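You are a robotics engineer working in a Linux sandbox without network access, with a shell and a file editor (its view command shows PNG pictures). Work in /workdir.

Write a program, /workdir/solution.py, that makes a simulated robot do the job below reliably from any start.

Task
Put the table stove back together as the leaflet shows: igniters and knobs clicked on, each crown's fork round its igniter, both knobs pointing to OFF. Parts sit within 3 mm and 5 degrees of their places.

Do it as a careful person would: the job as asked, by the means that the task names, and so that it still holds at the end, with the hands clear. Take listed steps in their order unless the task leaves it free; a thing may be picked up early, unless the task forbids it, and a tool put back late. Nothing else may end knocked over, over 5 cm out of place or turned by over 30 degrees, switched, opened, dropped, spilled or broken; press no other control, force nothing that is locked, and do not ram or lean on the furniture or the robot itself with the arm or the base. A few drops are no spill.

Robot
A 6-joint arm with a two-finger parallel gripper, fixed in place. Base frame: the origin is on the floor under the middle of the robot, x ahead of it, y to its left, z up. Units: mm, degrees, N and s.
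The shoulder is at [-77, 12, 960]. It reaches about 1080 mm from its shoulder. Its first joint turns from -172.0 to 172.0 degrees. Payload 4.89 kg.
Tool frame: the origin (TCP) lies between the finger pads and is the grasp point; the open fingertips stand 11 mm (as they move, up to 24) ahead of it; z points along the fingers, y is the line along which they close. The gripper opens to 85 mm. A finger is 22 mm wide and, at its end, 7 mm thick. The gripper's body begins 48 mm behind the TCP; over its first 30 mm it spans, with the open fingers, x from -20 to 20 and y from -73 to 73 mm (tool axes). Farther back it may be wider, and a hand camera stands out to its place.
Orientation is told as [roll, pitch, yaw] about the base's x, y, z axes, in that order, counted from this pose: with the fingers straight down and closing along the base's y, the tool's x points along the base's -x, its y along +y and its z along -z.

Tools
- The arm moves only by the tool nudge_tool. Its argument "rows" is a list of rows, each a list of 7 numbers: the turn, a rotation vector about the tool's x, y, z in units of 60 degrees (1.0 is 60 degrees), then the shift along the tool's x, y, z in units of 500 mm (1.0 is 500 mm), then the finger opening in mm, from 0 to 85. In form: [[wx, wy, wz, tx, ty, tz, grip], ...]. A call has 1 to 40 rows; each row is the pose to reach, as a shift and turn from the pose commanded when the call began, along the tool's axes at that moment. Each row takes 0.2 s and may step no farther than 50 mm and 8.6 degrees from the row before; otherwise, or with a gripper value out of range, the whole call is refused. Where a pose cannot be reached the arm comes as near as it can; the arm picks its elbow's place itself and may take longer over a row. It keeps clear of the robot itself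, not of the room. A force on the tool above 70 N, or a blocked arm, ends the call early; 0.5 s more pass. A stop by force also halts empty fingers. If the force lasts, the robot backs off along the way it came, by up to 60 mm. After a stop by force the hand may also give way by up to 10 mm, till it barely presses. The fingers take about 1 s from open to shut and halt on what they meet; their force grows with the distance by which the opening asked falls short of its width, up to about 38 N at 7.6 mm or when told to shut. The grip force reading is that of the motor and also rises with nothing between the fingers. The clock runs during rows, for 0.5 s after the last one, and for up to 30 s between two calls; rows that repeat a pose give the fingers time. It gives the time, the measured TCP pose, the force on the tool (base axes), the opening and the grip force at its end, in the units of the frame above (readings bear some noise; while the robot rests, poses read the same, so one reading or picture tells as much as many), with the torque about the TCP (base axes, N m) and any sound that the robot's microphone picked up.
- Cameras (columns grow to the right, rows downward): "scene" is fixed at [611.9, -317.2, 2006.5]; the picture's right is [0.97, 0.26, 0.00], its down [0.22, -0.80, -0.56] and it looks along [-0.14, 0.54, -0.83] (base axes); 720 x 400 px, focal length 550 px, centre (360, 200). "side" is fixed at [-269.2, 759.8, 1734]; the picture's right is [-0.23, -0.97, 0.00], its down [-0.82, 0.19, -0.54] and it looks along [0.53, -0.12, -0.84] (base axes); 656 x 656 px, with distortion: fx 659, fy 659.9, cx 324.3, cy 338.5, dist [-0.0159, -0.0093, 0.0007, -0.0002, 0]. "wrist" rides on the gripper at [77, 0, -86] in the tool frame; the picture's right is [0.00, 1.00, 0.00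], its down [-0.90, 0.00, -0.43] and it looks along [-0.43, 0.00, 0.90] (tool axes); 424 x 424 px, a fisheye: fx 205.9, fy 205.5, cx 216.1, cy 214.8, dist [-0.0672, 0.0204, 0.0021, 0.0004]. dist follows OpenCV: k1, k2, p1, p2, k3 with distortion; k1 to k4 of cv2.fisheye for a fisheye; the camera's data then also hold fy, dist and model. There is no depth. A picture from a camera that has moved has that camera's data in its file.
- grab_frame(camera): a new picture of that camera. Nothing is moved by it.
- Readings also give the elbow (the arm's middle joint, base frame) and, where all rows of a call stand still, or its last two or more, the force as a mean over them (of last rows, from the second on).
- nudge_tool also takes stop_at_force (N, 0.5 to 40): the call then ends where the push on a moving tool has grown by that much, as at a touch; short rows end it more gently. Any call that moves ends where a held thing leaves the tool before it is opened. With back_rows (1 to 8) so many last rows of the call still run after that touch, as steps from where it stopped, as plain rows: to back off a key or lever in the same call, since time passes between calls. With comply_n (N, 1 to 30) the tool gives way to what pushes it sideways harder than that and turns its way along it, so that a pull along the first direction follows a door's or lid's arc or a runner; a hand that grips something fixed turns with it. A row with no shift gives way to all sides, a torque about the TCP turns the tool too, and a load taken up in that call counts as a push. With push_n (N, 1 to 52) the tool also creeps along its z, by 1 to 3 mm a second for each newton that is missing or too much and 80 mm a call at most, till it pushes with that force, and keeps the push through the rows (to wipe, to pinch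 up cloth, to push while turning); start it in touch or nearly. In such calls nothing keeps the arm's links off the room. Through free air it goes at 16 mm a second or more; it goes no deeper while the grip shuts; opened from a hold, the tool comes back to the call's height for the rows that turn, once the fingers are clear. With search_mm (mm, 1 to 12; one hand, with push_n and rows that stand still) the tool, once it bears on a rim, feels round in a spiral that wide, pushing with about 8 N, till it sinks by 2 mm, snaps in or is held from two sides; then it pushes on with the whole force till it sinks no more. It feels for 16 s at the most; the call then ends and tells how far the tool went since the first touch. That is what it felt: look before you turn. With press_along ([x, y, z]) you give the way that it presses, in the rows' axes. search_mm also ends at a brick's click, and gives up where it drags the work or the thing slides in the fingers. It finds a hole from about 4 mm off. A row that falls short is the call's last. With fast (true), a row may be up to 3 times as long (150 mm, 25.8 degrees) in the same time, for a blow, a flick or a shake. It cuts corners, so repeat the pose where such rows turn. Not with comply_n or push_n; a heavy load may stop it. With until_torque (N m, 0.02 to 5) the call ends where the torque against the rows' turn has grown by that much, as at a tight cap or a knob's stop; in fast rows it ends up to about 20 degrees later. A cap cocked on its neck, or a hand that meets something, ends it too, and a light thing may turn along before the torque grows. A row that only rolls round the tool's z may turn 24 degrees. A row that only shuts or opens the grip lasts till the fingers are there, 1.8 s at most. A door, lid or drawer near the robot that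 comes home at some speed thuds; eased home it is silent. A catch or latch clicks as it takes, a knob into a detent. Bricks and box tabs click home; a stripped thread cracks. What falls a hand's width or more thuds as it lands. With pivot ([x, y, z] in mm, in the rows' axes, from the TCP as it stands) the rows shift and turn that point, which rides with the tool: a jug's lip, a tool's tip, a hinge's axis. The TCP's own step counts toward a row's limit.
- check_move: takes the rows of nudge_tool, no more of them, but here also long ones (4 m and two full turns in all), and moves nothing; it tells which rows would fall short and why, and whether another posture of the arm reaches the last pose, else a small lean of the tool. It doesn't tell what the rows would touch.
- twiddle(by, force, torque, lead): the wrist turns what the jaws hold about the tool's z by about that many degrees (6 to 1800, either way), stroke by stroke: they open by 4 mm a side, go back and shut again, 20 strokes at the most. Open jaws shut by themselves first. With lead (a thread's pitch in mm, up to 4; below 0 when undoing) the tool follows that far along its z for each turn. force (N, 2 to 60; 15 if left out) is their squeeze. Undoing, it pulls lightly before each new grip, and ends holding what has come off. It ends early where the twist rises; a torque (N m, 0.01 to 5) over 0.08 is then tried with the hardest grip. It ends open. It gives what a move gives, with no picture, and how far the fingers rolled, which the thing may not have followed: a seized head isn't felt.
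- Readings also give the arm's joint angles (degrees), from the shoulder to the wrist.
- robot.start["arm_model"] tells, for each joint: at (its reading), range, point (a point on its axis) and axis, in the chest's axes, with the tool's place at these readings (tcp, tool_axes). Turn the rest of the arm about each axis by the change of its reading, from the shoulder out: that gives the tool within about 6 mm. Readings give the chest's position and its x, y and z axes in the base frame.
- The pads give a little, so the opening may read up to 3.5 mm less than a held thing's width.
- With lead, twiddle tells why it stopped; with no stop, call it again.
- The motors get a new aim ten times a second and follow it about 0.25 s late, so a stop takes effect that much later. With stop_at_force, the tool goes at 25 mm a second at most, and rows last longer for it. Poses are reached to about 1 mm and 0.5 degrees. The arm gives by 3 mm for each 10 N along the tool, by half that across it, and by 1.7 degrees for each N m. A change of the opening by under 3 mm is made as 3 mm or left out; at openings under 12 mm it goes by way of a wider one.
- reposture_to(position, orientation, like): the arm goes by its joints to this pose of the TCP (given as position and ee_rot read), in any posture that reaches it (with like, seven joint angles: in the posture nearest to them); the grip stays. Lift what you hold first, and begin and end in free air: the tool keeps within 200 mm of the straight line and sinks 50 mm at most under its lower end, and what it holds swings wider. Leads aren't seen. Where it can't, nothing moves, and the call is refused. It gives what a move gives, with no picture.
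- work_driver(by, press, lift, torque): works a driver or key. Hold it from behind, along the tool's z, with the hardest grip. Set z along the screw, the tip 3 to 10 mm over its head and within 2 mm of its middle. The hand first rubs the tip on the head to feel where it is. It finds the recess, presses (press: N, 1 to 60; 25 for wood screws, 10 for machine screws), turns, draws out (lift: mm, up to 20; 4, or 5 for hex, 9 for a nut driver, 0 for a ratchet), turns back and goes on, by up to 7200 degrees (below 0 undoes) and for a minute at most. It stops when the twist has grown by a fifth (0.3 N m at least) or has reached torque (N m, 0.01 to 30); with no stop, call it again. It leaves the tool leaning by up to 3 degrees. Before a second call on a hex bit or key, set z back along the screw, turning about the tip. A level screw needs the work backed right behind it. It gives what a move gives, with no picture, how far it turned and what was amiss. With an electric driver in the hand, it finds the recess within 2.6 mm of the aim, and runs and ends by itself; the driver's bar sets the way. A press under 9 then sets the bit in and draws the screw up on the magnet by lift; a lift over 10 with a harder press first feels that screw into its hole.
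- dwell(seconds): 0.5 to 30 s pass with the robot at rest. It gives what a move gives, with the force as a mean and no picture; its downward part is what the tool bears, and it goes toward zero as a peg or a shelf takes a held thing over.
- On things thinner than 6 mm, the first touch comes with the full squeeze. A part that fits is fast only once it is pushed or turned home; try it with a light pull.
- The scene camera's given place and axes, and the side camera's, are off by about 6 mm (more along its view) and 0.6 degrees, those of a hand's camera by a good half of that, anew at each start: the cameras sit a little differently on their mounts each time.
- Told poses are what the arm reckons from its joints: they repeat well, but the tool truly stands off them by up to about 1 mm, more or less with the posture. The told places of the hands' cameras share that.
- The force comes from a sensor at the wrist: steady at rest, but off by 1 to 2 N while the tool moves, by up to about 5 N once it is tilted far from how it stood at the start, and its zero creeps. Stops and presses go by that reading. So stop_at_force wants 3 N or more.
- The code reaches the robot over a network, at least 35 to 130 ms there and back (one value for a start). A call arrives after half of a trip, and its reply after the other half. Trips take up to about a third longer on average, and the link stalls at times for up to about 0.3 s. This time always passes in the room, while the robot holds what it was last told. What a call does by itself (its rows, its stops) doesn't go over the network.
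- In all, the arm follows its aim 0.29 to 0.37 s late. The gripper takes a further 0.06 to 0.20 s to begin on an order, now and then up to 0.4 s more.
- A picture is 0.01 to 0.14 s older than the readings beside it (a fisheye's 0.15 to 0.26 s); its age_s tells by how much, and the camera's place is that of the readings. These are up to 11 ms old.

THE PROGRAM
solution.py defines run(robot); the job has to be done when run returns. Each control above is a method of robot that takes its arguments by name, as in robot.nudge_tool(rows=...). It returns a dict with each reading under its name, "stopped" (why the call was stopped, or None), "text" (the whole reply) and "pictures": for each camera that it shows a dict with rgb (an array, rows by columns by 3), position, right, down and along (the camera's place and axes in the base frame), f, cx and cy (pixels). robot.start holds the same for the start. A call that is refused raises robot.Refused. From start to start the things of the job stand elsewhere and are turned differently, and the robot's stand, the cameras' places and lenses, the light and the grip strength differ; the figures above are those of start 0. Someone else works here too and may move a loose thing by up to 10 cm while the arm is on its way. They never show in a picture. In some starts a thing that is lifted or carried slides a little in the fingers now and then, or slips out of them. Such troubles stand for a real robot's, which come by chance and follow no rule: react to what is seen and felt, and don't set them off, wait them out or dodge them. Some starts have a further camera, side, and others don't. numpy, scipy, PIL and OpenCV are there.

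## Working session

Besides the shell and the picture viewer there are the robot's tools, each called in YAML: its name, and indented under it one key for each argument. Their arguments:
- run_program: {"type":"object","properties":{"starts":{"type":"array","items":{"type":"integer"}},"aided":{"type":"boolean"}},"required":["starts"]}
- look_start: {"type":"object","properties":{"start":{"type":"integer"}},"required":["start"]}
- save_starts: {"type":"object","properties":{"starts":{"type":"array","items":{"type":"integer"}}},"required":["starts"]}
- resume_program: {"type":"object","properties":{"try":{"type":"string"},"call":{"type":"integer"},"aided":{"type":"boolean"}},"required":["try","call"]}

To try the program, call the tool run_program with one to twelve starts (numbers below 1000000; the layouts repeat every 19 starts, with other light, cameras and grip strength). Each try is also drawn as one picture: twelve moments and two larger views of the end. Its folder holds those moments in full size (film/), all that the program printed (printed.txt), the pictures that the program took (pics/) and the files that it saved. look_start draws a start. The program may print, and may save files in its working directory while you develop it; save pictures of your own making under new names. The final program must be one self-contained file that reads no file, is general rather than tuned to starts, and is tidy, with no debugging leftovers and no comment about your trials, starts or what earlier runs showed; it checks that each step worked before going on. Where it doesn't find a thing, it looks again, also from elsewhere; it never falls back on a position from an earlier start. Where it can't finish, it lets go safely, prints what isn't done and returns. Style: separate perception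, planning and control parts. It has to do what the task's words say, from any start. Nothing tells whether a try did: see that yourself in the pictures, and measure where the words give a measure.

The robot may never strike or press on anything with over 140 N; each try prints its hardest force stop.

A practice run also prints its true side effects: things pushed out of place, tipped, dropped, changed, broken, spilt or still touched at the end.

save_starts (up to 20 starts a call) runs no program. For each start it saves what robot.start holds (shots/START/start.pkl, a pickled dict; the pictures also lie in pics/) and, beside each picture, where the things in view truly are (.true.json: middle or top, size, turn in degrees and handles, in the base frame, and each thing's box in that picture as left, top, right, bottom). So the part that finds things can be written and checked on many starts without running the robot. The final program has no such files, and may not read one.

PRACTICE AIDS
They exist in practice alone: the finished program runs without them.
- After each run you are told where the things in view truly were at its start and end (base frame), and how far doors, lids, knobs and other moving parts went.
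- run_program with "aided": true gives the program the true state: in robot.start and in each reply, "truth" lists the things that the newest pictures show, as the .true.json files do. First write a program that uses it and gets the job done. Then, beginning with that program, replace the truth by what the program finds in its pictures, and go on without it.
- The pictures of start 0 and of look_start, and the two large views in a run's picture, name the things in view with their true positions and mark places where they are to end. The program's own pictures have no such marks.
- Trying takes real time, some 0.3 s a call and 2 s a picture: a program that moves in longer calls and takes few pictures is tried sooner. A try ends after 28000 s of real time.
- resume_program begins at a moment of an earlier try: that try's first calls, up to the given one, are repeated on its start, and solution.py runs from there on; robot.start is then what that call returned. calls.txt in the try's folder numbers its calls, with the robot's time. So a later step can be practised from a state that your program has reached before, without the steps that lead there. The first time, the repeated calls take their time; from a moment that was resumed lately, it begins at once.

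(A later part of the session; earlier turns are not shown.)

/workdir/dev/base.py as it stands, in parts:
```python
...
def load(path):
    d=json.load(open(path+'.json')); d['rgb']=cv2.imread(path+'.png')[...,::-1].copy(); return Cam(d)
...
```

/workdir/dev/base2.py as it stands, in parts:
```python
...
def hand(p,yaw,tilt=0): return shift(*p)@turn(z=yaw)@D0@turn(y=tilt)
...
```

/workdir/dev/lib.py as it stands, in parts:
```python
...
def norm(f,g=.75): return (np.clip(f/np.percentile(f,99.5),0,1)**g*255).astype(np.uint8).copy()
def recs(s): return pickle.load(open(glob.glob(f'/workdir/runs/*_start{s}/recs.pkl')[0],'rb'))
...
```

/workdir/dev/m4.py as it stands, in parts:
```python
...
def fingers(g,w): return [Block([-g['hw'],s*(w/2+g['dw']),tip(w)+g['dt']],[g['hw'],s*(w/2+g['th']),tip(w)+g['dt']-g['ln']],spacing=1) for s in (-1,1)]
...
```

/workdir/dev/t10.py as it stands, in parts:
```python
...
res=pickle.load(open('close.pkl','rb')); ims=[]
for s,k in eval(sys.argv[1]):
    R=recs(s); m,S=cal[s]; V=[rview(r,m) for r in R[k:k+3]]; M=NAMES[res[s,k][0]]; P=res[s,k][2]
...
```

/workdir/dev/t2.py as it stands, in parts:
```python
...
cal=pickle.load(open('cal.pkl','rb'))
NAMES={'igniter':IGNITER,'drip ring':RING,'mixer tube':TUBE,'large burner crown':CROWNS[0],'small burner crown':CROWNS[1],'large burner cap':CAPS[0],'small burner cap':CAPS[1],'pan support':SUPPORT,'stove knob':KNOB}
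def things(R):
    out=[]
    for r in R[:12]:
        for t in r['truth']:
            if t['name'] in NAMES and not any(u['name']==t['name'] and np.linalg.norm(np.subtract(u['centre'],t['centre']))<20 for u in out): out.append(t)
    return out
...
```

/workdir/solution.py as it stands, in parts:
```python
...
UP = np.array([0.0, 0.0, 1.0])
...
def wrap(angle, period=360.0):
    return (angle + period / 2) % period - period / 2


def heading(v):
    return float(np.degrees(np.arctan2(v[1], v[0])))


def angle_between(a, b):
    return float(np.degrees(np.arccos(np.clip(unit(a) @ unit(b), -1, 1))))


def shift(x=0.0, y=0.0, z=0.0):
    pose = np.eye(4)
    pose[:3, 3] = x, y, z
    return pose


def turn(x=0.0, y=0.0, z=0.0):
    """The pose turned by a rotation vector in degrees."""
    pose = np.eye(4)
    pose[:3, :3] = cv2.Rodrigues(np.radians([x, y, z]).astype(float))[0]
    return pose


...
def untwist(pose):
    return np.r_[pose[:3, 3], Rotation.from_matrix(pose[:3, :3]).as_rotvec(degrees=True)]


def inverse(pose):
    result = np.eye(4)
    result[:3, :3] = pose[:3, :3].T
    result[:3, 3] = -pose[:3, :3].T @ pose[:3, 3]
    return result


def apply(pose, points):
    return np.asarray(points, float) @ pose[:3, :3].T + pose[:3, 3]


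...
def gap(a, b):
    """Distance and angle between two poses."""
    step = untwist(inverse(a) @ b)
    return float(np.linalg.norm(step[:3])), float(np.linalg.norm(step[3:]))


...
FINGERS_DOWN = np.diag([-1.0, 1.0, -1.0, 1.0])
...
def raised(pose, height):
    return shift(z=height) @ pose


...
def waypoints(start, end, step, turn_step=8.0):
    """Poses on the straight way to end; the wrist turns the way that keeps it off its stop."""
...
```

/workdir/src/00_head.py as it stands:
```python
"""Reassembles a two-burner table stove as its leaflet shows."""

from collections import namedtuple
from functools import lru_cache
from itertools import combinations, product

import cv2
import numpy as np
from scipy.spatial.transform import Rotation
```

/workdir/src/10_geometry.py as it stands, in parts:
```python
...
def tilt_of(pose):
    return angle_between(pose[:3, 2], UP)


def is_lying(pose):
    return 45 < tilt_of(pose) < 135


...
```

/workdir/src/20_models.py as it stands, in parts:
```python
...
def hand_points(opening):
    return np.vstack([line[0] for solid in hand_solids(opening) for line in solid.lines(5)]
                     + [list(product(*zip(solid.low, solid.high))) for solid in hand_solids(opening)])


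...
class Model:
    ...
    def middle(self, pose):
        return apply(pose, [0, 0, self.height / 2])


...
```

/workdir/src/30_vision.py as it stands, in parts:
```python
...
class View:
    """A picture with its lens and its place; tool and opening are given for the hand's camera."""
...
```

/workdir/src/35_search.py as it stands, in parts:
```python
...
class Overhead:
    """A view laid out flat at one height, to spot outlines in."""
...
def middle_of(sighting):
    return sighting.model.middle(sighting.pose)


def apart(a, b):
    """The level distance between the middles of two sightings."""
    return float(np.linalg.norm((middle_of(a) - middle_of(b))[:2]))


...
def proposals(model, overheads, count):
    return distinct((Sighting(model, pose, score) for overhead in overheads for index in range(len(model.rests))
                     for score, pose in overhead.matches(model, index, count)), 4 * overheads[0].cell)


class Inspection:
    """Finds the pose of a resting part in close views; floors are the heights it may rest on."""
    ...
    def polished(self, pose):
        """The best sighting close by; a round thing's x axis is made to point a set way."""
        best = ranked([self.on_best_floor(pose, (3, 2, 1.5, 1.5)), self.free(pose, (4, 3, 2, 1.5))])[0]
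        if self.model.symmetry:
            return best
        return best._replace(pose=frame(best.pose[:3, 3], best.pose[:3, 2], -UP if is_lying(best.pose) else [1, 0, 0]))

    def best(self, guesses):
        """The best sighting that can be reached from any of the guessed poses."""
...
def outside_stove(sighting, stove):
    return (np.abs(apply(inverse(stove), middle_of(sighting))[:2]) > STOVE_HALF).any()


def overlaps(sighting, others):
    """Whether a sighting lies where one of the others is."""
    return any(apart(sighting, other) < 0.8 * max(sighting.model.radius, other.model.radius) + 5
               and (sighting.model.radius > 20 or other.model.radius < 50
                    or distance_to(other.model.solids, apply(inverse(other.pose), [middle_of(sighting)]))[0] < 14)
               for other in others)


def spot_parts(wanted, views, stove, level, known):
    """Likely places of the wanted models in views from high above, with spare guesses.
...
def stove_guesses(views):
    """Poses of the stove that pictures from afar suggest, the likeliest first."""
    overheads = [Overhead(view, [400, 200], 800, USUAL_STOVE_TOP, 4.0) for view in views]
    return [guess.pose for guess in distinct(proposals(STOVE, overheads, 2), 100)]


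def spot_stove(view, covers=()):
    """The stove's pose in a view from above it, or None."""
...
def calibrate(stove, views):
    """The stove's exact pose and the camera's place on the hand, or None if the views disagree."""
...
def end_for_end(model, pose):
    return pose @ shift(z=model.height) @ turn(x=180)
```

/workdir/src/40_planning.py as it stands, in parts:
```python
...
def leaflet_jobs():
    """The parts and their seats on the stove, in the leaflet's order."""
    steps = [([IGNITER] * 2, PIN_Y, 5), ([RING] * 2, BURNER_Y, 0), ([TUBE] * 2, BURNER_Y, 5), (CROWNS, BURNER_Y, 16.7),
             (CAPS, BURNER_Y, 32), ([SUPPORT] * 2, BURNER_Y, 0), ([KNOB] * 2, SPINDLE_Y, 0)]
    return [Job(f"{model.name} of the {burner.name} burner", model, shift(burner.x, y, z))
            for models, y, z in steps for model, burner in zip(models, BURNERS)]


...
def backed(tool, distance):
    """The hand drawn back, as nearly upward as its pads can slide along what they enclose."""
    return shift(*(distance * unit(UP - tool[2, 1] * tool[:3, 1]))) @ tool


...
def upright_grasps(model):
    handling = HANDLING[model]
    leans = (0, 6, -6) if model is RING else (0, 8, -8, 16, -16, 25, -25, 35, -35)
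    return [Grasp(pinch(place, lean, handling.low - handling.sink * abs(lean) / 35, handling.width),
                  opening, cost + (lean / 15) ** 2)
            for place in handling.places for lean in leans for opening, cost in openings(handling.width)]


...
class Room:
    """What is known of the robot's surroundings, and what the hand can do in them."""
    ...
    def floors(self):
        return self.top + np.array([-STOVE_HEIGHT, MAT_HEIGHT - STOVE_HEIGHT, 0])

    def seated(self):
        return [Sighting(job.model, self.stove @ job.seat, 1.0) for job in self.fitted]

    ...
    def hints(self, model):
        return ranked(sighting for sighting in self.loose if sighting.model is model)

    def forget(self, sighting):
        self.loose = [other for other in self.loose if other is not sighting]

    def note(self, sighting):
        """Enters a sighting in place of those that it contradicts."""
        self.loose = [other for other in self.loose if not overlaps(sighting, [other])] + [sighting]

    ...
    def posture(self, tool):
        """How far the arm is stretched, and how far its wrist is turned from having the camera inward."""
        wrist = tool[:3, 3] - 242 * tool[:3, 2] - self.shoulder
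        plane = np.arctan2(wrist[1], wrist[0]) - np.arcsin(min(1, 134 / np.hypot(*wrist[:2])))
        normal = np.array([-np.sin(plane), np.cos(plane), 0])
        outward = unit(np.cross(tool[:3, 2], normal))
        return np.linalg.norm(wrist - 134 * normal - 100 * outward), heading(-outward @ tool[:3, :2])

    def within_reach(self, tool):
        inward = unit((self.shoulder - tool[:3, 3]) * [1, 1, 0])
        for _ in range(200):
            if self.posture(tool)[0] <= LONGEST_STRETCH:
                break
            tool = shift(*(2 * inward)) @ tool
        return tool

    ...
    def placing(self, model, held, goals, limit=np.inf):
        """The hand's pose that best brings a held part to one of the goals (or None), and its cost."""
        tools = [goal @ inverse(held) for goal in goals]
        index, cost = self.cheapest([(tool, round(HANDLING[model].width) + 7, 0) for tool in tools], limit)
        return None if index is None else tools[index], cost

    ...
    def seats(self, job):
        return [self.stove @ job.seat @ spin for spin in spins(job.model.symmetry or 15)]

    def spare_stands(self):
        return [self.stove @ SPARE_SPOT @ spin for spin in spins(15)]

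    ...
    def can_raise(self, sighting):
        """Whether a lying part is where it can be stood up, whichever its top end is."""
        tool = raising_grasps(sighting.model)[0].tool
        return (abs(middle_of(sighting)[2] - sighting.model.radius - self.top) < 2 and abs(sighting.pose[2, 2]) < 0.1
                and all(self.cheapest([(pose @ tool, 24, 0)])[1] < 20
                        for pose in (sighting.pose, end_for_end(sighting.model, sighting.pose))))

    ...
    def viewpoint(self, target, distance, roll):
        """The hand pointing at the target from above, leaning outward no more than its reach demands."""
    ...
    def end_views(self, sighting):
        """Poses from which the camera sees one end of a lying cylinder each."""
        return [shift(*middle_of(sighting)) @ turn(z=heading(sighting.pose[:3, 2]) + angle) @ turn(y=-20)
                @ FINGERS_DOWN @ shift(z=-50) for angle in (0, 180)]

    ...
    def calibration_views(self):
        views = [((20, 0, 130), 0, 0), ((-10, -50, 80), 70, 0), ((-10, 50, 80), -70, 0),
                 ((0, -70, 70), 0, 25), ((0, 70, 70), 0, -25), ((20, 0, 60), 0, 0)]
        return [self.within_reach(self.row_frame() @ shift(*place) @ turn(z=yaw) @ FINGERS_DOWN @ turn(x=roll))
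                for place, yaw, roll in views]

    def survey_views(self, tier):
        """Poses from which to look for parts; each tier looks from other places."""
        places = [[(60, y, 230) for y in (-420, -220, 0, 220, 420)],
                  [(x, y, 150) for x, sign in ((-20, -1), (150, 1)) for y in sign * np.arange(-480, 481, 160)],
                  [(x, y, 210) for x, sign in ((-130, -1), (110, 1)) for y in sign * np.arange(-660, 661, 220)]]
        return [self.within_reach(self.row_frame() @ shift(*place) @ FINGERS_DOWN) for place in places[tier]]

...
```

```bash
cd /workdir; grep -n "heard" runs/008_start0/calls.txt | head -2 | cut -c1-300; tail -3 runs/008_start0/calls.txt | cut -c1-200
cat > src/50_arm.py <<'E'

# ======================================================================================
# Control: the arm
# ======================================================================================


class Setback(Exception):
    """A step did not work, and may be tried again."""


class Slipped(Setback):
    """The held part has left the fingers."""


class GaveUp(Exception):
    """The job can't be taken further."""


def pose_of(reading):
    pose = shift(*reading["position"])
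    pose[:3, :3] = Rotation.from_euler("xyz", reading["ee_rot"], degrees=True).as_matrix()
    return pose @ FINGERS_DOWN


class Arm:
    """Moves the hand, and keeps track of what it was told, what it holds and what was heard."""

    def __init__(self, robot, room):
        self.robot, self.room, self.reading = robot, room, robot.start
        self.aim, self.opening, self.mount = self.pose, FULL_OPENING, NOMINAL_MOUNT
        self.held = None
        self.clicked = False

    @property
    def pose(self):
        return pose_of(self.reading)

    @property
    def width(self):
        return self.reading["grip_width"]

    def send(self, poses, **options):
        """One call of the robot; tells whether the hand got through."""
        steps = [untwist(inverse(self.aim) @ pose) for pose in poses]
        rows = [[float(value) for value in (*step[3:] / 60, *step[:3] / 500, self.opening)] for step in steps]
        self.reading = self.robot.nudge_tool(rows=rows, **options)
        distance, angle = gap(self.pose, poses[-1])
        through = not self.reading["stopped"] and "push_n" not in options and distance < 6 and angle < 3
        self.aim = poses[-1] if through else self.pose
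        for sound in re.findall(r"snap|pop", self.reading["text"].partition("heard")[2]):
            self.clicked = sound == "snap"
        if self.held and self.width < HANDLING[self.held.model].width - 4:
            raise Slipped(f"the {self.held.model.name} has slipped out of the fingers")
        return through

    def move(self, goals, step=45, rest=0, **options):
        """Goes through the goals on straight lines; tells whether it got there."""
        poses = [self.aim]
        for goal in goals:
            poses += self.room.waypoints(poses[-1], goal, step)
        poses = poses[1:] + poses[-1:] * rest
        return all(self.send(poses[first:first + 22], **options) for first in range(0, len(poses), 22))

    def feel(self, goal, force, step=3, rest=0):
        """Goes to the goal unless the push on the hand grows by force; tells whether it got there."""
        return self.move([goal], step, rest, stop_at_force=force)

    def travel(self, goal):
        """Up, over everything and down to the goal, where the hand comes to rest."""
        points = hand_points(round(max(self.opening, self.width)))
        if self.held:
            points = np.vstack([points, apply(self.held.pose, self.held.model.hull)])
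        route = self.room.route(self.aim, goal, points)
        descends = gap(route[-1], goal)[0] > 1
        arrived = ((gap(self.aim, route[0])[0] < 1 or self.move(route[:1], 25))
                   and self.move(route[1:], rest=0 if descends else 2)
                   and (not descends or self.feel(goal, 8, step=5, rest=2)))
        if not arrived:
            self.move([self.room.within_reach(raised(self.aim, 30))], 10)
            raise Setback("the hand has met something on its way")

    def grip(self, opening):
        self.aim, self.opening = self.pose, min(opening, FULL_OPENING)
        self.send([self.aim] * 2)

    def let_go(self, opening):
        self.held = None
        self.grip(opening)

    def search(self, force, width):
        """Presses downward, and feels round for a way in."""
        self.send([self.aim] * 2, push_n=force, search_mm=width, press_along=[float(v) for v in -self.aim[2, :3]])

    def look(self):
        self.aim = self.pose
        picture = self.robot.grab_frame(camera="wrist")["pictures"]["wrist"]
        return View(picture, self.pose, self.width, self.mount)

    def look_from(self, pose):
        self.travel(pose)
        return self.look()
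E
cat > src/60_job.py <<'E'

# ======================================================================================
# Control: the job
# ======================================================================================

SURE = 0.3
MOVES_PER_PART = 14


class Assembler:
    """Finds the stove and its parts, and fits them one after the other."""

    def __init__(self, robot):
        self.robot = robot
        self.room = Room(np.add(robot.start["chest position"], robot.start["arm_model"]["point"][0]))
        self.arm = Arm(robot, self.room)
        self.todo = leaflet_jobs()

    # ---- Finding the stove

    def places_to_seek_stove(self):
        views = [View(picture) for name, picture in self.robot.start["pictures"].items() if name != "wrist"]
        yield from (pose[:3, 3] for pose in stove_guesses(views)[:3])
        for azimuth in (45, 10, 80, -25, 115, -60):
            yield apply(turn(z=azimuth), [600, 0, USUAL_STOVE_TOP])

    def stove_seen_from_above(self, place):
        above = shift(*place) @ turn(z=self.room.azimuth(place)) @ shift(50, 0, 240) @ FINGERS_DOWN
        view = self.arm.look_from(self.room.within_reach(above))
        return spot_stove(view), view

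    def find_stove(self):
        """Finds the stove, and by it the exact place of the camera on the hand."""
        for place in self.places_to_seek_stove():
            self.room.stove, view = self.stove_seen_from_above(place)
            if self.room.stove is not None:
                views = [view] + [self.arm.look_from(pose) for pose in self.room.calibration_views()]
                result = calibrate(self.room.stove, views)
                if result:
                    self.room.stove, self.arm.mount = result
                    return
        raise GaveUp("the stove was not found")

    def check_stove(self, view):
        """Corrects the stove's pose by a view of it; tells whether it still stood where it was."""
        covers = self.room.covers()[1:]
        if self.arm.held:
            covers.append((self.arm.held.model, view.tool @ self.arm.held.pose))
        result = fit(STOVE, self.room.stove, [view], [0.7, 0.7, 0.2, 0.02, 0.02, 0.15], (4, 3, 2, 1.5), covers)
        if result.support[0] > 0.3:
            self.room.stove = result.pose
            return True
        stove, _ = self.stove_seen_from_above(self.room.stove[:3, 3])
        if stove is not None and gap(stove, self.room.stove)[0] > 4:
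            self.room.stove = shift(*stove[:2, 3], self.room.top) @ turn(z=heading(stove[:3, 0]))
        return False

    # ---- Finding parts

    def survey(self, tier):
        self.arm.opening = FULL_OPENING
        views = [self.arm.look_from(pose) for pose in self.room.survey_views(tier)]
        wanted, table, top = [job.model for job in self.todo], self.room.floors[:2].mean(), self.room.top
        self.room.loose = [sighting for level in ([table, top] if self.room.fitted or tier else [table])
                           for sighting in spot_parts(wanted, views, self.room.stove, level, self.room.seated())]

    def close_views(self, hint, rolls=(-60, 60), distance=100):
        self.arm.opening = FULL_OPENING
        target = middle_of(hint) + UP * hint.model.height / 2
        poses = [self.room.viewpoint(target, distance, roll) for roll in rolls]
        if gap(self.arm.aim, poses[-1])[1] < gap(self.arm.aim, poses[0])[1]:
            poses.reverse()
        return [self.arm.look_from(pose) for pose in poses]

    def inspection(self, model, views):
        return Inspection(model, views, self.room.floors, self.room.covers())

    def examine(self, hint, views):
        """The part at the hint, or else the best of its kind round about, or None."""
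        model, room = hint.model, self.room
        others = room.seated() + [other for other in room.loose if other.model is not model and other.score > 0.5]
        for radius in (20, 130):
            guesses = [hint]
            for level, on_stove in ((room.floors[:2].mean(), False), (room.top, True)):
                overheads = [Overhead(view, middle_of(hint), radius + model.radius, level, 1.2) for view in views]
                guesses += [guess for guess in proposals(model, overheads, 4)
                            if outside_stove(guess, room.stove) != on_stove and not overlaps(guess, others)][:8]
            sighting = self.inspection(model, views).best([guess.pose for guess in guesses])
            if sighting.score > SURE:
                return sighting
        return None

    def inspect(self, hint):
        """Looks closely for a part; gives it (or None) and the views."""
        views = self.close_views(hint)
        sighting = self.examine(hint, views)
        if sighting is None and hint.score > 0.5:
            views = self.close_views(hint, (-110, 0, 110), 130)
            sighting = self.examine(hint, views)
        if sighting and apart(sighting, hint) > 25:
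            views = self.close_views(sighting)
            sighting = self.examine(sighting, views)
        return sighting, views

    def locate(self, model):
        for tier in (0, 1, 2, None):
            for hint in self.room.hints(model):
                sighting, views = self.inspect(hint)
                self.room.forget(hint)
                if sighting:
                    self.room.note(sighting._replace(score=1.0))
                    return sighting, views
            if tier is not None:
                self.survey(tier)
        raise GaveUp(f"no {model.name} was found")

    def right_way_round(self, igniter):
        """The lying igniter with its z axis pointing away from the end that shows the socket."""
        views = [self.arm.look_from(pose) for pose in self.room.end_views(igniter)]
        pose = self.inspection(IGNITER, views).polished(igniter.pose).pose
        foot, top = (socket_darkness(pose, view) for view in views)
        return igniter._replace(pose=igniter.pose if foot > top else end_for_end(IGNITER, igniter.pose))

    # ---- Handling parts

    def pick(self, sighting, grasp, views):
        arm, model = self.arm, sighting.model
        tips = apply(sighting.pose @ grasp.tool, hand_points(grasp.opening))[:, 2].min()
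        approach = apply(sighting.pose, model.hull)[:, 2].max() + 12 - tips
        arm.opening = grasp.opening
        view = arm.look_from(backed(sighting.pose @ grasp.tool, approach))
        if fit(model, sighting.pose, [view], [1] * 6, (3, 2), self.room.covers()).support[0] < 0.2:
            raise Setback(f"the {model.name} is no longer where it was seen")
        tool = self.inspection(model, views + [view]).polished(sighting.pose).pose @ grasp.tool
        arm.move([backed(tool, approach)])
        if not arm.feel(tool, 4):
            if gap(arm.pose, tool)[0] > 3.5:
                arm.move([backed(arm.aim, 25)], 10)
                raise Setback(f"the fingers have met something beside the {model.name}")
            arm.move([backed(arm.aim, 0.7)])
        arm.grip(0)
        if abs(arm.width - HANDLING[model].width) > 2.5:
            arm.grip(grasp.opening)
            arm.move([backed(arm.aim, approach)], 10)
            raise Setback(f"the fingers have not closed on the {model.name}")
        miss = untwist(inverse(arm.pose) @ tool)
        arm.held = Sighting(model, shift(miss[0], 0, miss[2]) @ inverse(grasp.tool), 1.0)
        self.room.loose = [other for other in self.room.loose if other.model is not model or apart(other, sighting) > 15]
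        arm.move([backed(arm.aim, approach)], 8)

    def release(self):
        """Lets go of the held part and draws the hand back; gives the part as it should now stand."""
        arm, held = self.arm, self.arm.held
        sighting = held._replace(pose=arm.pose @ held.pose)
        arm.let_go(round(arm.width) + 7)
        arm.move([backed(arm.aim, 30)], 8)
        return sighting

    def put_down(self, tool):
        self.arm.travel(raised(tool, 10))
        self.arm.aim = self.arm.pose
        self.arm.feel(raised(tool, -6), 3, step=2)
        self.room.note(self.release())

    def check_hold(self, view):
        """Corrects the held part's pose in the hand by a view of it."""
        held = self.arm.held
        result = fit(held.model, view.tool @ held.pose, [view], [1.5, 1.5, 1, 1, 1, 1.5], (5, 4, 3, 2, 1.5))
        if result.support[0] > 0.25:
            self.arm.held = held._replace(pose=inverse(view.tool) @ result.pose)

    def hand_at_seat(self, job):
        """The hand's pose that seats the held part, turned as little as can be from how it is now."""
        seat, held = self.room.stove @ job.seat, self.arm.held.pose
        spin = heading((inverse(seat) @ self.arm.pose @ held)[:3, 0])
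        if job.model.symmetry:
            spin -= wrap(spin, job.model.symmetry)
        return seat @ turn(z=spin) @ inverse(held)

    def insert(self, job, tool):
        """Brings the held part down on its seat and presses it home; tells whether it went in."""
        arm, handling = self.arm, HANDLING[job.model]
        hover = handling.depth + 6
        for offset in ((0, 0, 0), (0, 0, 0), (1.5, 0, 2.5), (-1.5, 0, -2.5), (0, 1.5, 0), (0, -1.5, 0)):
            view = arm.look_from(raised(tool, hover))
            self.check_hold(view)
            if not self.check_stove(view):
                tool = self.room.placing(job.model, arm.held.pose, self.room.seats(job))[0]
                continue
            tool = self.hand_at_seat(job)
            aim = tool @ arm.held.pose @ shift(*offset[:2]) @ turn(z=offset[2]) @ inverse(arm.held.pose)
            arm.move([raised(aim, hover)])
            arm.clicked = False
            arm.feel(raised(aim, -3), 4, step=2)
            if arm.pose[2, 3] - tool[2, 3] > handling.slack and job.model is not RING:
                arm.search(10, 4)
            if arm.pose[2, 3] - tool[2, 3] < handling.slack and (not handling.clicks or self.press_home()):
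                return True
            arm.aim = arm.pose
            arm.move([raised(arm.aim, max(3, tool[2, 3] + hover - arm.aim[2, 3]))], 5)
        return False

    def press_home(self):
        arm = self.arm
        if not arm.clicked:
            arm.feel(raised(arm.aim, -22), 24, step=1.5)
        if not arm.clicked:
            arm.search(28, 3)
        return arm.clicked

    def check_seat(self, job):
        """Tells whether the part is seen on its seat; if not, it counts as loose again."""
        seat = Sighting(job.model, self.room.stove @ job.seat, 1.0)
        views = self.close_views(seat, distance=70)
        sighting = Inspection(job.model, views, [seat.pose[2, 3]], self.room.covers()).polished(seat.pose)
        step = untwist(inverse(seat.pose) @ sighting.pose)
        turned = abs(step[5]) if job.model.symmetry else 0
        if sighting.score > 0.2 and np.linalg.norm(step[:3]) < 2.6 and max(tilt_of(sighting.pose), turned) < 4:
            return True
        self.room.note(seat)
        return False

    def advance(self, job, direct):
        """Makes one move with a part; tells whether that has fitted it."""
        sighting, views = self.locate(job.model)
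        if job.model is IGNITER and is_lying(sighting.pose) and self.room.can_raise(sighting):
            sighting = self.right_way_round(sighting)
        plan = self.room.plan(job, sighting, direct)
        if plan.grasp is None:
            raise GaveUp(f"the {job.model.name} is out of reach")
        self.pick(sighting, plan.grasp, views)
        tool = self.room.placing(job.model, self.arm.held.pose, plan.goals)[0]
        if not plan.seats:
            self.put_down(tool)
            return False
        if not self.insert(job, tool):
            raise Setback(f"the {job.name} would not go in")
        self.release()
        return self.check_seat(job)

    def fit_part(self, job):
        for _ in range(MOVES_PER_PART):
            try:
                if self.advance(job, True):
                    return
            except Setback as setback:
                print(f"{job.name}: {setback}")
                self.recover(job)
        raise GaveUp(f"the {job.name} could not be fitted")

    def recover(self, job):
        """Leaves the hand empty, and notes where the part that it held should be sought."""
        arm, held = self.arm, self.arm.held
        if held and arm.width < HANDLING[held.model].width - 4:
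            self.room.note(held._replace(pose=arm.pose @ held.pose))
            arm.let_go(30)
        elif held:
            goals = self.room.seats(job) if held.model.radius > 50 else self.room.spare_stands()
            self.put_down(self.room.placing(held.model, held.pose, goals)[0])

    def assemble(self):
        self.find_stove()
        self.survey(0)
        while self.todo:
            self.fit_part(self.todo[0])
            self.room.fitted.append(self.todo.pop(0))

    def withdraw(self):
        self.arm.travel(self.room.within_reach(raised(self.arm.aim, max(0, self.room.top + 220 - self.arm.aim[2, 3]))))


def run(robot):
    assembler = Assembler(robot)
    try:
        assembler.assemble()
    except (GaveUp, Setback) as trouble:
        print(f"Stopped: {trouble}.")
    assembler.withdraw()
    print("Not done: " + ", ".join(job.name for job in assembler.todo) if assembler.todo else "The stove is assembled.")
E
sed -i 's/^from collections import namedtuple/import re\nfrom collections import namedtuple/' src/00_head.py
cat > dev/probe.py <<'E'


# ---------------------------------------------------------------- dev probe
import pickle, time, traceback
np.set_printoptions(precision=1, suppress=True, linewidth=220)
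LOG = open('log.txt', 'w'); REC = {'views': [], 'events': []}; ST = {'n': 0, 'truth': [], 'asm': None}
TRUE = {'large crown': 'large burner crown', 'small crown': 'small burner crown', 'large cap': 'large burner cap', 'small cap': 'small burner cap', 'knob': 'stove knob'}
def say(*a): print(f"[{ST['n']} t{ST['asm'].arm.reading['t']:.0f}]", *a, file=LOG, flush=True)
def loc(p):
    S = ST['asm'].room.stove
    return np.round(p if S is None else apply(inverse(S), p), 1)
def versus(s):
    M = s.model; c = apply(s.pose, (M.hull.min(0) * [1, 1, 0] + M.hull.max(0)) / 2)
    T = [t for t in ST['truth'] if t['name'] == TRUE.get(M.name, M.name)]
    out = f"{M.name} at {loc(c)} tilt {tilt_of(s.pose):.0f} score {s.score:.2f}"
    if T:
        t = min(T, key=lambda t: np.linalg.norm(c - t['centre'])); out += f" ERR {c - t['centre']} truetilt {t['tilt']}"
        if M.symmetry: out += f" dyaw {wrap(heading(s.pose[:3, 0]) - t['yaw'], M.symmetry):.1f}"
        if is_lying(s.pose): out += f" axisdot {(np.array(t['centre']) - c) @ s.pose[:3, 2]:.1f}"
    return out
def hook(cls, name, after=None, before=None):
    old = getattr(cls, name)
    def new(self, *a, **k):
        pre = before(self, *a, **k) if before else None
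        r = old(self, *a, **k)
        if after: after(self, r, pre, *a, **k)
        return r
    setattr(cls, name, new)
class Spy:
    def __init__(s, r): s.r = r; s.start = r.start; s.Refused = r.Refused
    def nudge_tool(s, **k):
        ST['n'] += 1; r = s.r.nudge_tool(**k)
        extra = [l for l in r['text'].split('\n') if l and not l.startswith(('chest', 'elbow', 'joint', 't:', 'force', 'mean force', 'position', 'ee_rot', 'moment', 'grip_width', 'finger_force'))]
        if extra: say('   call', {a: b for a, b in k.items() if a not in ('rows', 'press_along')}, loc(np.array(r['position'])), 'F', r['force'], 'w', r['grip_width'], ' | '.join(extra).replace("; the commanded pose now lies on the row's line, as far along as the tool got", '').replace('the force on the tool changed by as much as was asked', 'F')[:260])
        return r
    def grab_frame(s, **k):
        ST['n'] += 1; r = s.r.grab_frame(**k); ST['truth'] = r.get('truth', []); ST['pic'] = r['pictures'][k['camera']]; return r
def _look(self, v, pre):
    v.index = len(REC['views']); REC['views'].append(dict(picture=ST['pic'], tool=v.tool, width=self.width, truth=ST['truth'], call=ST['n']))
hook(Arm, 'look', _look)
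def ev(kind, **k):
    a = ST['asm']; REC['events'].append(dict(kind=kind, stove=a.room.stove, mount=a.arm.mount, fitted=len(a.room.fitted), call=ST['n'], last=len(REC['views']) - 1, **k))
pk = lambda s: s and (s.model.name, s.pose, s.score)
hook(Assembler, 'find_stove', lambda s, r, p: say('stove', untwist(s.room.stove), 'mount', untwist(inverse(NOMINAL_MOUNT) @ s.arm.mount)))
hook(Assembler, 'survey', lambda s, r, p, tier: (say('survey', tier, len(s.room.loose)), ev('survey', loose=[pk(x) for x in s.room.loose])))
hook(Assembler, 'examine', lambda s, r, p, hint, views: (say('examine', [v.index for v in views], f'hint {hint.score:.2f}', versus(r) if r else f'NONE {loc(middle_of(hint))}'), ev('examine', hint=pk(hint), views=[v.index for v in views], result=pk(r))))
hook(Assembler, 'right_way_round', lambda s, r, p, g: (say('ends', versus(r)), ev('ends', sighting=pk(g), result=pk(r))))
def _plan(s, r, p, job, g, direct):
    if r.grasp is None: return say('NO PLAN')
    T = g.pose @ r.grasp.tool; say(f"plan seats={r.seats} cost {r.cost:.1f} graspcost {r.grasp.cost:.1f} open {r.grasp.opening} lean {angle_between(T[:3, 2], -UP):.0f} posture {np.array(s.posture(T))} took {time.process_time() - p:.1f}")
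hook(Room, 'plan', _plan, lambda *a: time.process_time())
hook(Assembler, 'pick', lambda s, r, p, g, grasp, views: (say('picked', s.arm.width), ev('pick', sighting=pk(g), held=pk(s.arm.held))))
def _hold(s, r, p, v):
    d = inverse(v.tool) @ v.tool @ s.arm.held.pose; m = s.arm.held.model
    say('hold', v.index, 'moved', m.middle(d) - m.middle(p), Rotation.from_matrix(d[:3, :3] @ p[:3, :3].T).as_rotvec(degrees=True), versus(s.arm.held._replace(pose=v.tool @ d))); ev('hold', before=p, held=pk(s.arm.held))
hook(Assembler, 'check_hold', _hold, lambda s, v: s.arm.held.pose)
hook(Assembler, 'check_stove', lambda s, r, p, v: say('stovefit', r, untwist(inverse(p) @ s.room.stove)), lambda s, v: s.room.stove)
hook(Assembler, 'insert', lambda s, r, p, job, tool: say('inserted', r, untwist(inverse(s.room.stove @ job.seat) @ s.arm.pose @ s.arm.held.pose)[:3]))
hook(Assembler, 'put_down', lambda s, r, p, tool: say('put down', versus(s.room.loose[-1])))
hook(Assembler, 'fit_part', None, lambda s, job: say('=====', job.name))
hook(Assembler, 'check_seat', lambda s, r, p, job: (say('SEATED' if r else 'NOT SEATED', versus(ST['polished'])), ev('seat', ok=r, result=pk(ST['polished']))))
hook(Inspection, 'polished', lambda s, r, p, pose: ST.update(polished=r))
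hook(Assembler, '__init__', lambda s, r, p, robot: ST.update(asm=s))
_sd = socket_darkness
def socket_darkness(pose, view):
    r = _sd(pose, view); say(f'darkness {r:.2f}'); return r
_print = print
def print(*a, **k):
    if 'file' not in k: say('PRINT', *a)
    _print(*a, **k)
_run = run
def run(robot):
    try: _run(Spy(robot))
    except Exception: say(traceback.format_exc()); _print(traceback.format_exc()[-600:])
    finally: pickle.dump(REC, open('rec.pkl', 'wb'))
E
cat > build.sh <<'E'
#!/bin/bash
cd /workdir; cat src/*.py > solution.py; [ "$1" = dev ] && cat dev/probe.py >> solution.py; python3 -c "import ast;ast.parse(open('solution.py').read())"; wc -l solution.py
E
chmod +x build.sh; ./build.sh dev
cd dev; cat > t14.py <<'E'
__name__='x'; exec(open('t2.py').read())
sv=pickle.load(open('survey.pkl','rb')); BY={m.name:m for m in NAMES.values()}
for s in range(19,38):
    R=recs(s); T=things(R); room=Room(np.array([60,0,960.])); room.stove=cal[s][1]
    room.loose=[Sighting(BY[n],p,sc) for n,p,sc in sv[s] if any(NAMES[t['name']].name==n and np.linalg.norm(BY[n].middle(p)-t['centre'])<13 for t in T)]
    out=[]; t0=time.time()
    for job in leaflet_jobs():
        g=room.hints(job.model)[0]; room.loose=[o for o in room.loose if not(o.model is g.model and apart(o,g)<15)]
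        t=min(T,key=lambda t:np.linalg.norm(middle_of(g)-t['centre']))
        if t['tilt'] in (0,90): g=g._replace(pose=shift(*middle_of(g)[:2],t['foot_top_z'][0]+(t['foot_top_z'][0] in(746,747,738,739))*(748 if t['foot_top_z'][0]>745 else 740)-(t['foot_top_z'][0] in(746,747,738,739))*t['foot_top_z'][0]+room.top-800)@turn(z=heading(g.pose[:3,2 if t['tilt'] else 0]))@g.model.rests[-1 if t['tilt'] else 0].pose)
        room.loose.append(g); p=room.plan(job,g,True)
        if p.grasp is None: out.append(job.model.name[-5:]+':NONE')
        else: out.append(f"{job.model.name[-4:]}:{p.cost:.0f}/{angle_between((g.pose@p.grasp.tool)[:3,2],-UP):.0f}{'' if p.seats else '*'}")
        room.forget(g); room.fitted.append(job)
    print(s,' '.join(out),round(time.time()-t0))
E
timeout 560 python3 t14.py
```

```text
51 58.0 s nudge_tool
52 59.1 s nudge_tool
53 59.1 s grab_frame
1547 solution.py
19 iter:2/0* iter:8/12* ring:3/6 ring:2/6 tube:1/0 tube:1/0 rown:0/0 rown:0/0  cap:0/0  cap:0/0 port:0/3 port:0/0 knob:1/0 knob:1/0 19
20 iter:1/8 iter:4/12* ring:3/6 ring:2/6 tube:1/0 tube:1/0 rown:0/0 rown:0/0  cap:0/0  cap:2/5 port:0/5 port:0/0 knob:1/11 knob:1/0 24
21 iter:8/25* iter:9/14* ring:3/6 ring:2/0 tube:1/0 tube:1/0 rown:0/0 rown:0/0  cap:0/0  cap:0/0 port:0/0 port:0/3 knob:1/0 knob:1/0 21
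22 iter:2/0* iter:2/0* ring:3/6 ring:2/6 tube:1/0 tube:1/0 rown:0/0 rown:0/0  cap:1/0  cap:0/0 port:0/0 port:1/8 knob:1/0 knob:1/0 22Traceback (most recent call last):
  File "/workdir/dev/t14.py", line 8, in <module>
    g=room.hints(job.model)[0]; room.loose=[o for o in room.loose if not(o.model is g.model and apart(o,g)<15)]
      ~~~~~~~~~~~~~~~~~~~~~^^^
IndexError: list index out of range
```

```bash
cd /workdir; python3 - <<'E'
s=open('src/40_planning.py').read()
s=s.replace('''    leans = (0, 6, -6) if model is RING else (0, 8, -8, 16, -16, 25, -25, 35, -35)
''','''    leans, easy_lean = ((0, 6, -6, 12, -12), 2) if model is RING else ((0, 8, -8, 16, -16, 25, -25, 35, -35), 15)
''').replace("opening, cost + (lean / 15) ** 2)","opening, cost + (lean / easy_lean) ** 2)")
open('src/40_planning.py','w').write(s)
s=open('dev/t14.py').read()
s=s.replace("        g=room.hints","        if not room.hints(job.model): out.append('MISSING'); continue\n        g=room.hints").replace("range(19,38)","eval(sys.argv[1])")
open('dev/t14.py','w').write(s)
E
./build.sh dev; cd dev; export OMP_NUM_THREADS=1 OPENBLAS_NUM_THREADS=1; (python3 t14.py "range(23,31)" > ../tmp/o1.txt 2>&1) & python3 t14.py "range(31,38)" > ../tmp/o2.txt 2>&1; wait; cat ../tmp/o1.txt ../tmp/o2.txt
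```

```text
1547 solution.py
23 iter:3/12* MISSING ring:3/0 ring:2/0 tube:1/0 tube:1/0 rown:0/0 rown:0/0  cap:1/7  cap:0/0 port:0/6 port:4/25 knob:1/4 knob:1/0 10
24 iter:2/0* iter:2/0* ring:3/0 ring:2/0 tube:1/0 tube:1/0 rown:0/0 rown:0/0  cap:5/25  cap:0/0 port:0/6 port:2/16 knob:1/0 knob:1/15 10
25 iter:2/0* iter:2/0* ring:3/0 ring:2/0 tube:1/0 tube:1/0 rown:0/0 rown:0/0  cap:0/0  cap:0/0 port:0/0 port:0/0 knob:1/11 knob:1/8 11
26 iter:2/0* iter:58/14* ring:3/0 ring:2/0 tube:1/0 tube:1/0 rown:0/0 rown:0/0  cap:0/0  cap:5/17 port:0/0 port:0/4 knob:1/0 knob:1/0 13
27 iter:4/0* iter:2/0* ring:3/0 ring:2/0 tube:1/0 tube:1/0 rown:0/0 rown:0/0  cap:4/6  cap:0/0 port:0/0 port:0/0 knob:1/0 knob:1/0 12
28 iter:13/28* iter:3/12* ring:3/0 ring:2/0 tube:1/0 tube:1/0 rown:0/0 rown:0/0  cap:4/7  cap:0/0 port:0/3 port:0/0 knob:4/16 knob:1/0 12
29 iter:1/0 iter:5/0* ring:3/0 ring:2/0 tube:1/0 tube:1/0 rown:0/0 rown:0/0  cap:0/0  cap:0/0 port:0/4 port:0/0 knob:2/0 knob:2/12 13
30 iter:1/8 iter:63/22* ring:3/0 ring:2/0 tube:1/0 tube:1/0 rown:0/0 rown:0/0  cap:1/8  cap:0/0 port:0/0 port:0/8 knob:1/0 knob:1/0 14
31 iter:2/0* iter:6/12* ring:3/0 ring:2/0 tube:1/0 tube:1/0 rown:0/0 rown:0/0  cap:1/8  cap:0/0 port:0/0 port:5/25 knob:1/0 knob:2/8 12
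32 iter:3/12* iter:4/14* ring:3/0 ring:2/0 tube:1/0 tube:1/0 rown:0/0 rown:0/0  cap:0/0  cap:0/0 port:0/0 port:0/0 knob:1/0 knob:1/0 11
33 iter:7/25* iter:2/0* ring:3/0 ring:2/0 tube:1/0 tube:1/0 rown:0/0 rown:0/0  cap:0/0  cap:0/0 port:0/3 port:0/0 knob:1/0 knob:1/7 12
34 iter:1/8 iter:2/0* ring:3/0 ring:2/0 tube:1/0 tube:1/0 rown:0/0 rown:0/0  cap:2/9  cap:0/0 port:0/0 port:0/0 knob:2/11 knob:1/2 14
35 iter:2/0* iter:3/12* ring:3/0 ring:2/0 tube:1/0 tube:1/0 rown:0/0 rown:0/0  cap:2/8  cap:0/0 port:0/3 port:2/16 knob:1/0 knob:12/35 12
36 iter:2/0* iter:5/14* ring:3/0 ring:2/0 tube:1/0 tube:1/0 rown:0/0 rown:0/0  cap:0/0  cap:0/0 port:0/0 port:0/0 knob:1/0 knob:1/0 12
37 iter:2/0* iter:2/0* ring:3/0 ring:2/0 tube:1/0 tube:1/0 rown:0/0 rown:0/0  cap:1/8  cap:5/22 port:0/4 port:1/8 knob:1/0 knob:1/0 11
```

run_program:
  starts: [38]
  aided: true

```text
start 38: the program ran to its end; ended at 454 s after 227 calls; force stops 0; side effects: blue napkin was pushed out of place; stove pan1 is still touched; picture: runs/014_start38/film.png
truly, at the start (base frame, mm): table stove middle [317.0, 543.0, 778.0], turned -45.0 degrees; drip ring middle [-26.0, 780.0, 754.0], turned -45.0 degrees; mixer tube middle [106.0, 676.0, 761.0], turned 9.0 degrees; large burner crown middle [134.0, 742.0, 758.0], turned -45.0 degrees; large burner cap middle [230.0, 838.0, 756.0], turned -45.0 degrees; pan support middle [96.0, 902.0, 777.0], turned -45.0 degrees; drip ring middle [578.0, 191.0, 754.0], turned -128.0 degrees; mixer tube middle [465.0, 310.0, 761.0], turned -45.0 degrees; small burner crown middle [514.0, 359.0, 758.0], turned -45.0 degrees; small burner cap middle [644.0, 410.0, 756.0], turned 135.0 degrees; pan support middle [741.0, 309.0, 776.0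], turned -56.0 degrees; igniter middle [151.0, 822.0, 753.0], turned 41.0 degrees; stove knob middle [12.0, 637.0, 761.0], turned 21.0 degrees; igniter middle [562.0, 438.0, 753.0], turned -52.0 degrees; stove knob middle [345.0, 286.0, 753.0], turned -41.0 degrees; grey drying board middle [73.0, 808.0, 748.0], turned -45.0 degrees
truly, at the end (base frame, mm): table stove middle [221.0, 673.0, 778.0], turned -41.0 degrees; drip ring middle [-109.0, 858.0, 754.0], turned -42.0 degrees; mixer tube middle [15.0, 776.0, 761.0], turned 26.0 degrees; large burner crown middle [52.0, 830.0, 758.0], turned -42.0 degrees; large burner cap middle [146.0, 927.0, 756.0], turned -43.0 degrees; pan support middle [12.0, 983.0, 777.0], turned -42.0 degrees; drip ring middle [266.0, 643.0, 990.0], turned -59.0 degrees; mixer tube middle [465.0, 310.0, 761.0], turned -45.0 degrees; small burner crown middle [514.0, 359.0, 758.0], turned -45.0 degrees; small burner cap middle [644.0, 410.0, 756.0], turned 135.0 degrees; pan support middle [741.0, 309.0, 776.0], turned -56.0 degrees; igniter middle [295.0, 606.0, 819.0], turned -125.0 degrees; stove knob middle [-64.0, 719.0, 761.0], turned 25.0 degrees; igniter middle [145.0, 738.0, 820.0], turned -140.0 degrees; stove knob middle [345.0, 286.0, 753.0], turned -41.0 degrees; grey drying board middle [-19.0, 898.0, 748.0], turned -41.0 degrees
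igniter of the small burner: the hand has met something on its way
igniter of the small burner: the hand has met something on its way
igniter of the small burner: the igniter is no longer where it was seen
drip ring of the large burner: the drip ring is no longer where it was seen
drip ring of the large burner: the hand has met something on its way
Stopped: the hand has met something on its way.
Not done: drip ring of the large burner, drip ring of the small burner, mixer tube of the large burner, mixer tube of the small burner, large crown of the large burner, small crown of the small burner, large cap of the large burner, small cap of the small burner, pan support of the large burner, pan support of the small burner, knob of the large burner, knob of the small burner
```

```bash
cd /workdir; cut -c1-230 runs/014_start38/log.txt | head -90
```

```text
[14 t26] stove [316.6 542.9 799.2   0.    0.  -45. ] mount [ 0.   0.3  2.7 -0.  -0.  -0.1]
[24 t40] survey 0 30
[24 t40] ===== igniter of the large burner
[28 t58] examine [12, 13] hint 0.63 igniter at [245.7 100.  -46.6] tilt 90 score 0.55 ERR [-1.   1.8 -0.5] truetilt 90 axisdot -2.1
[28 t58] plan seats=False cost 2.4 graspcost 0.0 open 23 lean 0 posture [555.8 -87.5] took 0.1
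[35 t71] picked 10.7
[39 t76]    call {'stop_at_force': 3} [ -0.3 -81.4  24.6] F [0.8, 0.4, 0.7] w 10.7 stopped in row 9: F
[41 t82] put down igniter at [ -0.  -81.2   4.9] tilt 90 score 1.00 ERR [-302.9   47.4   51.1] truetilt 90 axisdot -298.0
[45 t88] examine [15, 16] hint 1.00 NONE [ -0.  -81.2   4.9]
[51 t102] examine [17, 18, 19] hint 1.00 igniter at [ -0.3 -81.    5.5] tilt 90 score 0.36 ERR [-1.9  0.8 -0.3] truetilt 90 axisdot -2.1
[57 t118] darkness 0.45
[57 t118] darkness 0.81
[57 t118] ends igniter at [ -0.3 -81.    5.5] tilt 90 score 0.36 ERR [-1.9  0.8 -0.3] truetilt 90 axisdot 2.1
[57 t118] plan seats=False cost 7.7 graspcost 0.0 open 23 lean 50 posture [476.1 -41.4] took 0.2
[63 t128] picked 10.7
[68 t137]    call {'stop_at_force': 3} [   5.1 -100.9   31.4] F [0.5, 1.3, 0.6] w 10.7 stopped in row 7: F
[70 t142] put down igniter at [ -0.  -82.   13.3] tilt 0 score 1.00 ERR [-2.4 -0.1  7.5] truetilt 90
[74 t150] examine [23, 24] hint 1.00 NONE [ -0.  -82.   13.3]
[80 t164] examine [25, 26, 27] hint 1.00 igniter at [ -0.  -82.3  12.6] tilt 0 score 0.47 ERR [ 0.3 -0.3 -2.3] truetilt 0
[80 t164] plan seats=True cost 0.6 graspcost 0.3 open 27 lean 8 posture [386.2   7.5] took 1.4
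[86 t178] picked 10.7
[90 t182] hold 29 moved [-0.9 -0.3 -0.6] [-0.   0.4  0. ] igniter at [-99.6  -0.1  32. ] tilt 1 score 1.00 ERR [ 0.1  0.2 -1.9] truetilt 0
[90 t182] stovefit True [ 0.2  0.   0.1 -0.  -0.  -0.1]
[92 t183]    call {'stop_at_force': 4} [-100.3   -2.4   45.6] F [0.0, 0.3, 0.9] w 10.7 stopped in row 9: F
[93 t185]    call {'stop_at_force': 24} [-100.2   -1.9   44.4] F [1.0, 0.4, 0.7] w 10.7 heard: snap | stopped in row 10: F
[93 t188] inserted True [0.3 0.4 0.3]
[99 t198] SEATED igniter at [-99.9  -1.4  17.5] tilt 1 score 0.62 ERR [ 0.1 -0.5 -3.3] truetilt 0
[99 t198] ===== igniter of the small burner
[103 t205] examine [32, 33] hint 0.50 igniter at [ 37.2 235.4 -34.2] tilt 71 score 0.31 ERR [264.7  69.7 -55. ] truetilt 0 axisdot 146.7
[103 t205] plan seats=False cost 2.9 graspcost 0.0 open 23 lean 19 posture [695.1 -86.3] took 0.1
[105 t209]    call {'stop_at_force': 8} [ 43.6 234.8  29.3] F [0.4, 0.2, -0.5] w 23.2 stopped in row 3: F
[106 t212] PRINT igniter of the small burner: the hand has met something on its way
[110 t219] examine [34, 35] hint 1.00 igniter at [ 31.9 239.5 -38.9] tilt 5 score 0.33 ERR [263.7  76.3 -59.7] truetilt 0
[110 t219] plan seats=True cost 0.1 graspcost 0.0 open 27 lean 5 posture [700.5  -3.7] took 0.4
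[112 t224]    call {'stop_at_force': 8} [ 28.3 237.5  17.2] F [-0.1, 0.1, -1.0] w 27.5 stopped in row 7: F
[113 t227] PRINT igniter of the small burner: the hand has met something on its way
[117 t234] examine [36, 37] hint 1.00 igniter at [ 32.2 240.7 -37.1] tilt 7 score 0.32 ERR [264.8  77.  -57.9] truetilt 0
[117 t234] plan seats=True cost 0.1 graspcost 0.0 open 27 lean 7 posture [692.5  -3.9] took 0.4
[120 t241] PRINT igniter of the small burner: the igniter is no longer where it was seen
[125 t250] examine [39, 40] hint 1.00 igniter at [-24.6 273.  -47.5] tilt 0 score 0.31 ERR [247.6 140.  -68.3] truetilt 0
[129 t260] examine [41, 42] hint 0.31 NONE [-24.6 273.  -47.5]
[133 t271] examine [43, 44] hint 0.48 igniter at [-314.5   77.4  -46.6] tilt 90 score 0.45 ERR [-1.6 -2.  -0.4] truetilt 90 axisdot 2.5
[133 t271] plan seats=False cost 5.3 graspcost 0.2 open 23 lean 12 posture [678.9 -35.9] took 0.2
[140 t285] picked 10.7
[144 t292]    call {'stop_at_force': 3} [ -1.1 -83.1  28. ] F [0.0, 0.6, -0.2] w 10.7 stopped in row 8: F
[146 t297] put down igniter at [  0.  -82.5   5.7] tilt 90 score 1.00 ERR [  13.3 -128.5  -15.1] truetilt 0 axisdot -60.8
[150 t304] examine [46, 47] hint 1.00 igniter at [ -0.  -80.8   5.4] tilt 90 score 0.33 ERR [-1.5  0.7 -0.4] truetilt 90 axisdot 1.6
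[159 t321] darkness 0.76
[159 t321] darkness 0.50
[159 t321] ends igniter at [ -0.  -80.8   5.4] tilt 90 score 0.33 ERR [-1.5  0.7 -0.4] truetilt 90 axisdot 1.6
[159 t321] plan seats=False cost 7.6 graspcost 0.0 open 23 lean 50 posture [484.5 -39.8] took 0.2
[168 t339] picked 10.7
[173 t349]    call {'stop_at_force': 3} [   4.9 -101.8   31.5] F [0.8, 1.6, 0.0] w 10.7 stopped in row 7: F
[175 t354] put down igniter at [ -0.3 -82.2  13.5] tilt 0 score 1.00 ERR [-2.7 -0.1  7.7] truetilt 90
[179 t362] examine [51, 52] hint 1.00 igniter at [  0.3 -83.1  12.6] tilt 0 score 0.32 ERR [ 0.1 -1.2 -2.2] truetilt 0
[179 t362] plan seats=True cost 0.0 graspcost 0.0 open 27 lean 0 posture [422.7   7.1] took 0.4
[185 t373] picked 10.7
[189 t378] hold 54 moved [-0.5 -0.2 -0.1] [-0.1  0.1 -0. ] igniter at [100.1  -0.2  31. ] tilt 0 score 1.00 ERR [ 0.2 -0.2 -2.8] truetilt 0
[189 t378] stovefit True [-0.4 -0.   0.1  0.   0.   0.1]
[191 t379]    call {'stop_at_force': 4} [100.1  -1.9  50.5] F [0.5, -0.2, -1.7] w 10.7 stopped in row 6: F
[192 t381]    call {'stop_at_force': 24} [100.3  -1.6  43.5] F [0.2, -0.6, 0.8] w 10.7 heard: snap | stopped in row 13: F
[192 t384] inserted True [ 0.4 -0.1 -0.2]
[198 t394] SEATED igniter at [100.5  -1.   17.4] tilt 0 score 0.58 ERR [-0.2 -0.8 -3.3] truetilt 0
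[198 t394] ===== drip ring of the large burner
[202 t402] examine [57, 58] hint 0.57 drip ring at [432.9 -63.4 -46.5] tilt 0 score 0.40 ERR [-0.2  1.1 -1.2] truetilt 0
[202 t402] plan seats=True cost 3.4 graspcost 0.0 open 39 lean 0 posture [447.6   2.9] took 3.2
[205 t412] PRINT drip ring of the large burner: the drip ring is no longer where it was seen
[210 t421] examine [60, 61] hint 1.00 drip ring at [395.6 -18.  -47.1] tilt 0 score 0.38 ERR [ 0.5 -0.4 -1.8] truetilt 0
[214 t428] examine [62, 63] hint 0.38 drip ring at [395.9 -19.3 -47. ] tilt 0 score 0.40 ERR [-0.2 -1.6 -1.7] truetilt 0
[214 t428] plan seats=True cost 3.4 graspcost 0.0 open 39 lean 0 posture [479.7  -2.5] took 2.7
[221 t444] picked 23.2
[224 t450] PRINT drip ring of the large burner: the hand has met something on its way
[226 t452] PRINT Stopped: the hand has met something on its way.
[227 t454] PRINT Not done: drip ring of the large burner, drip ring of the small burner, mixer tube of the large burner, mixer tube of the small burner, large crown of the large burner, small crown of the small burner, large cap o
```

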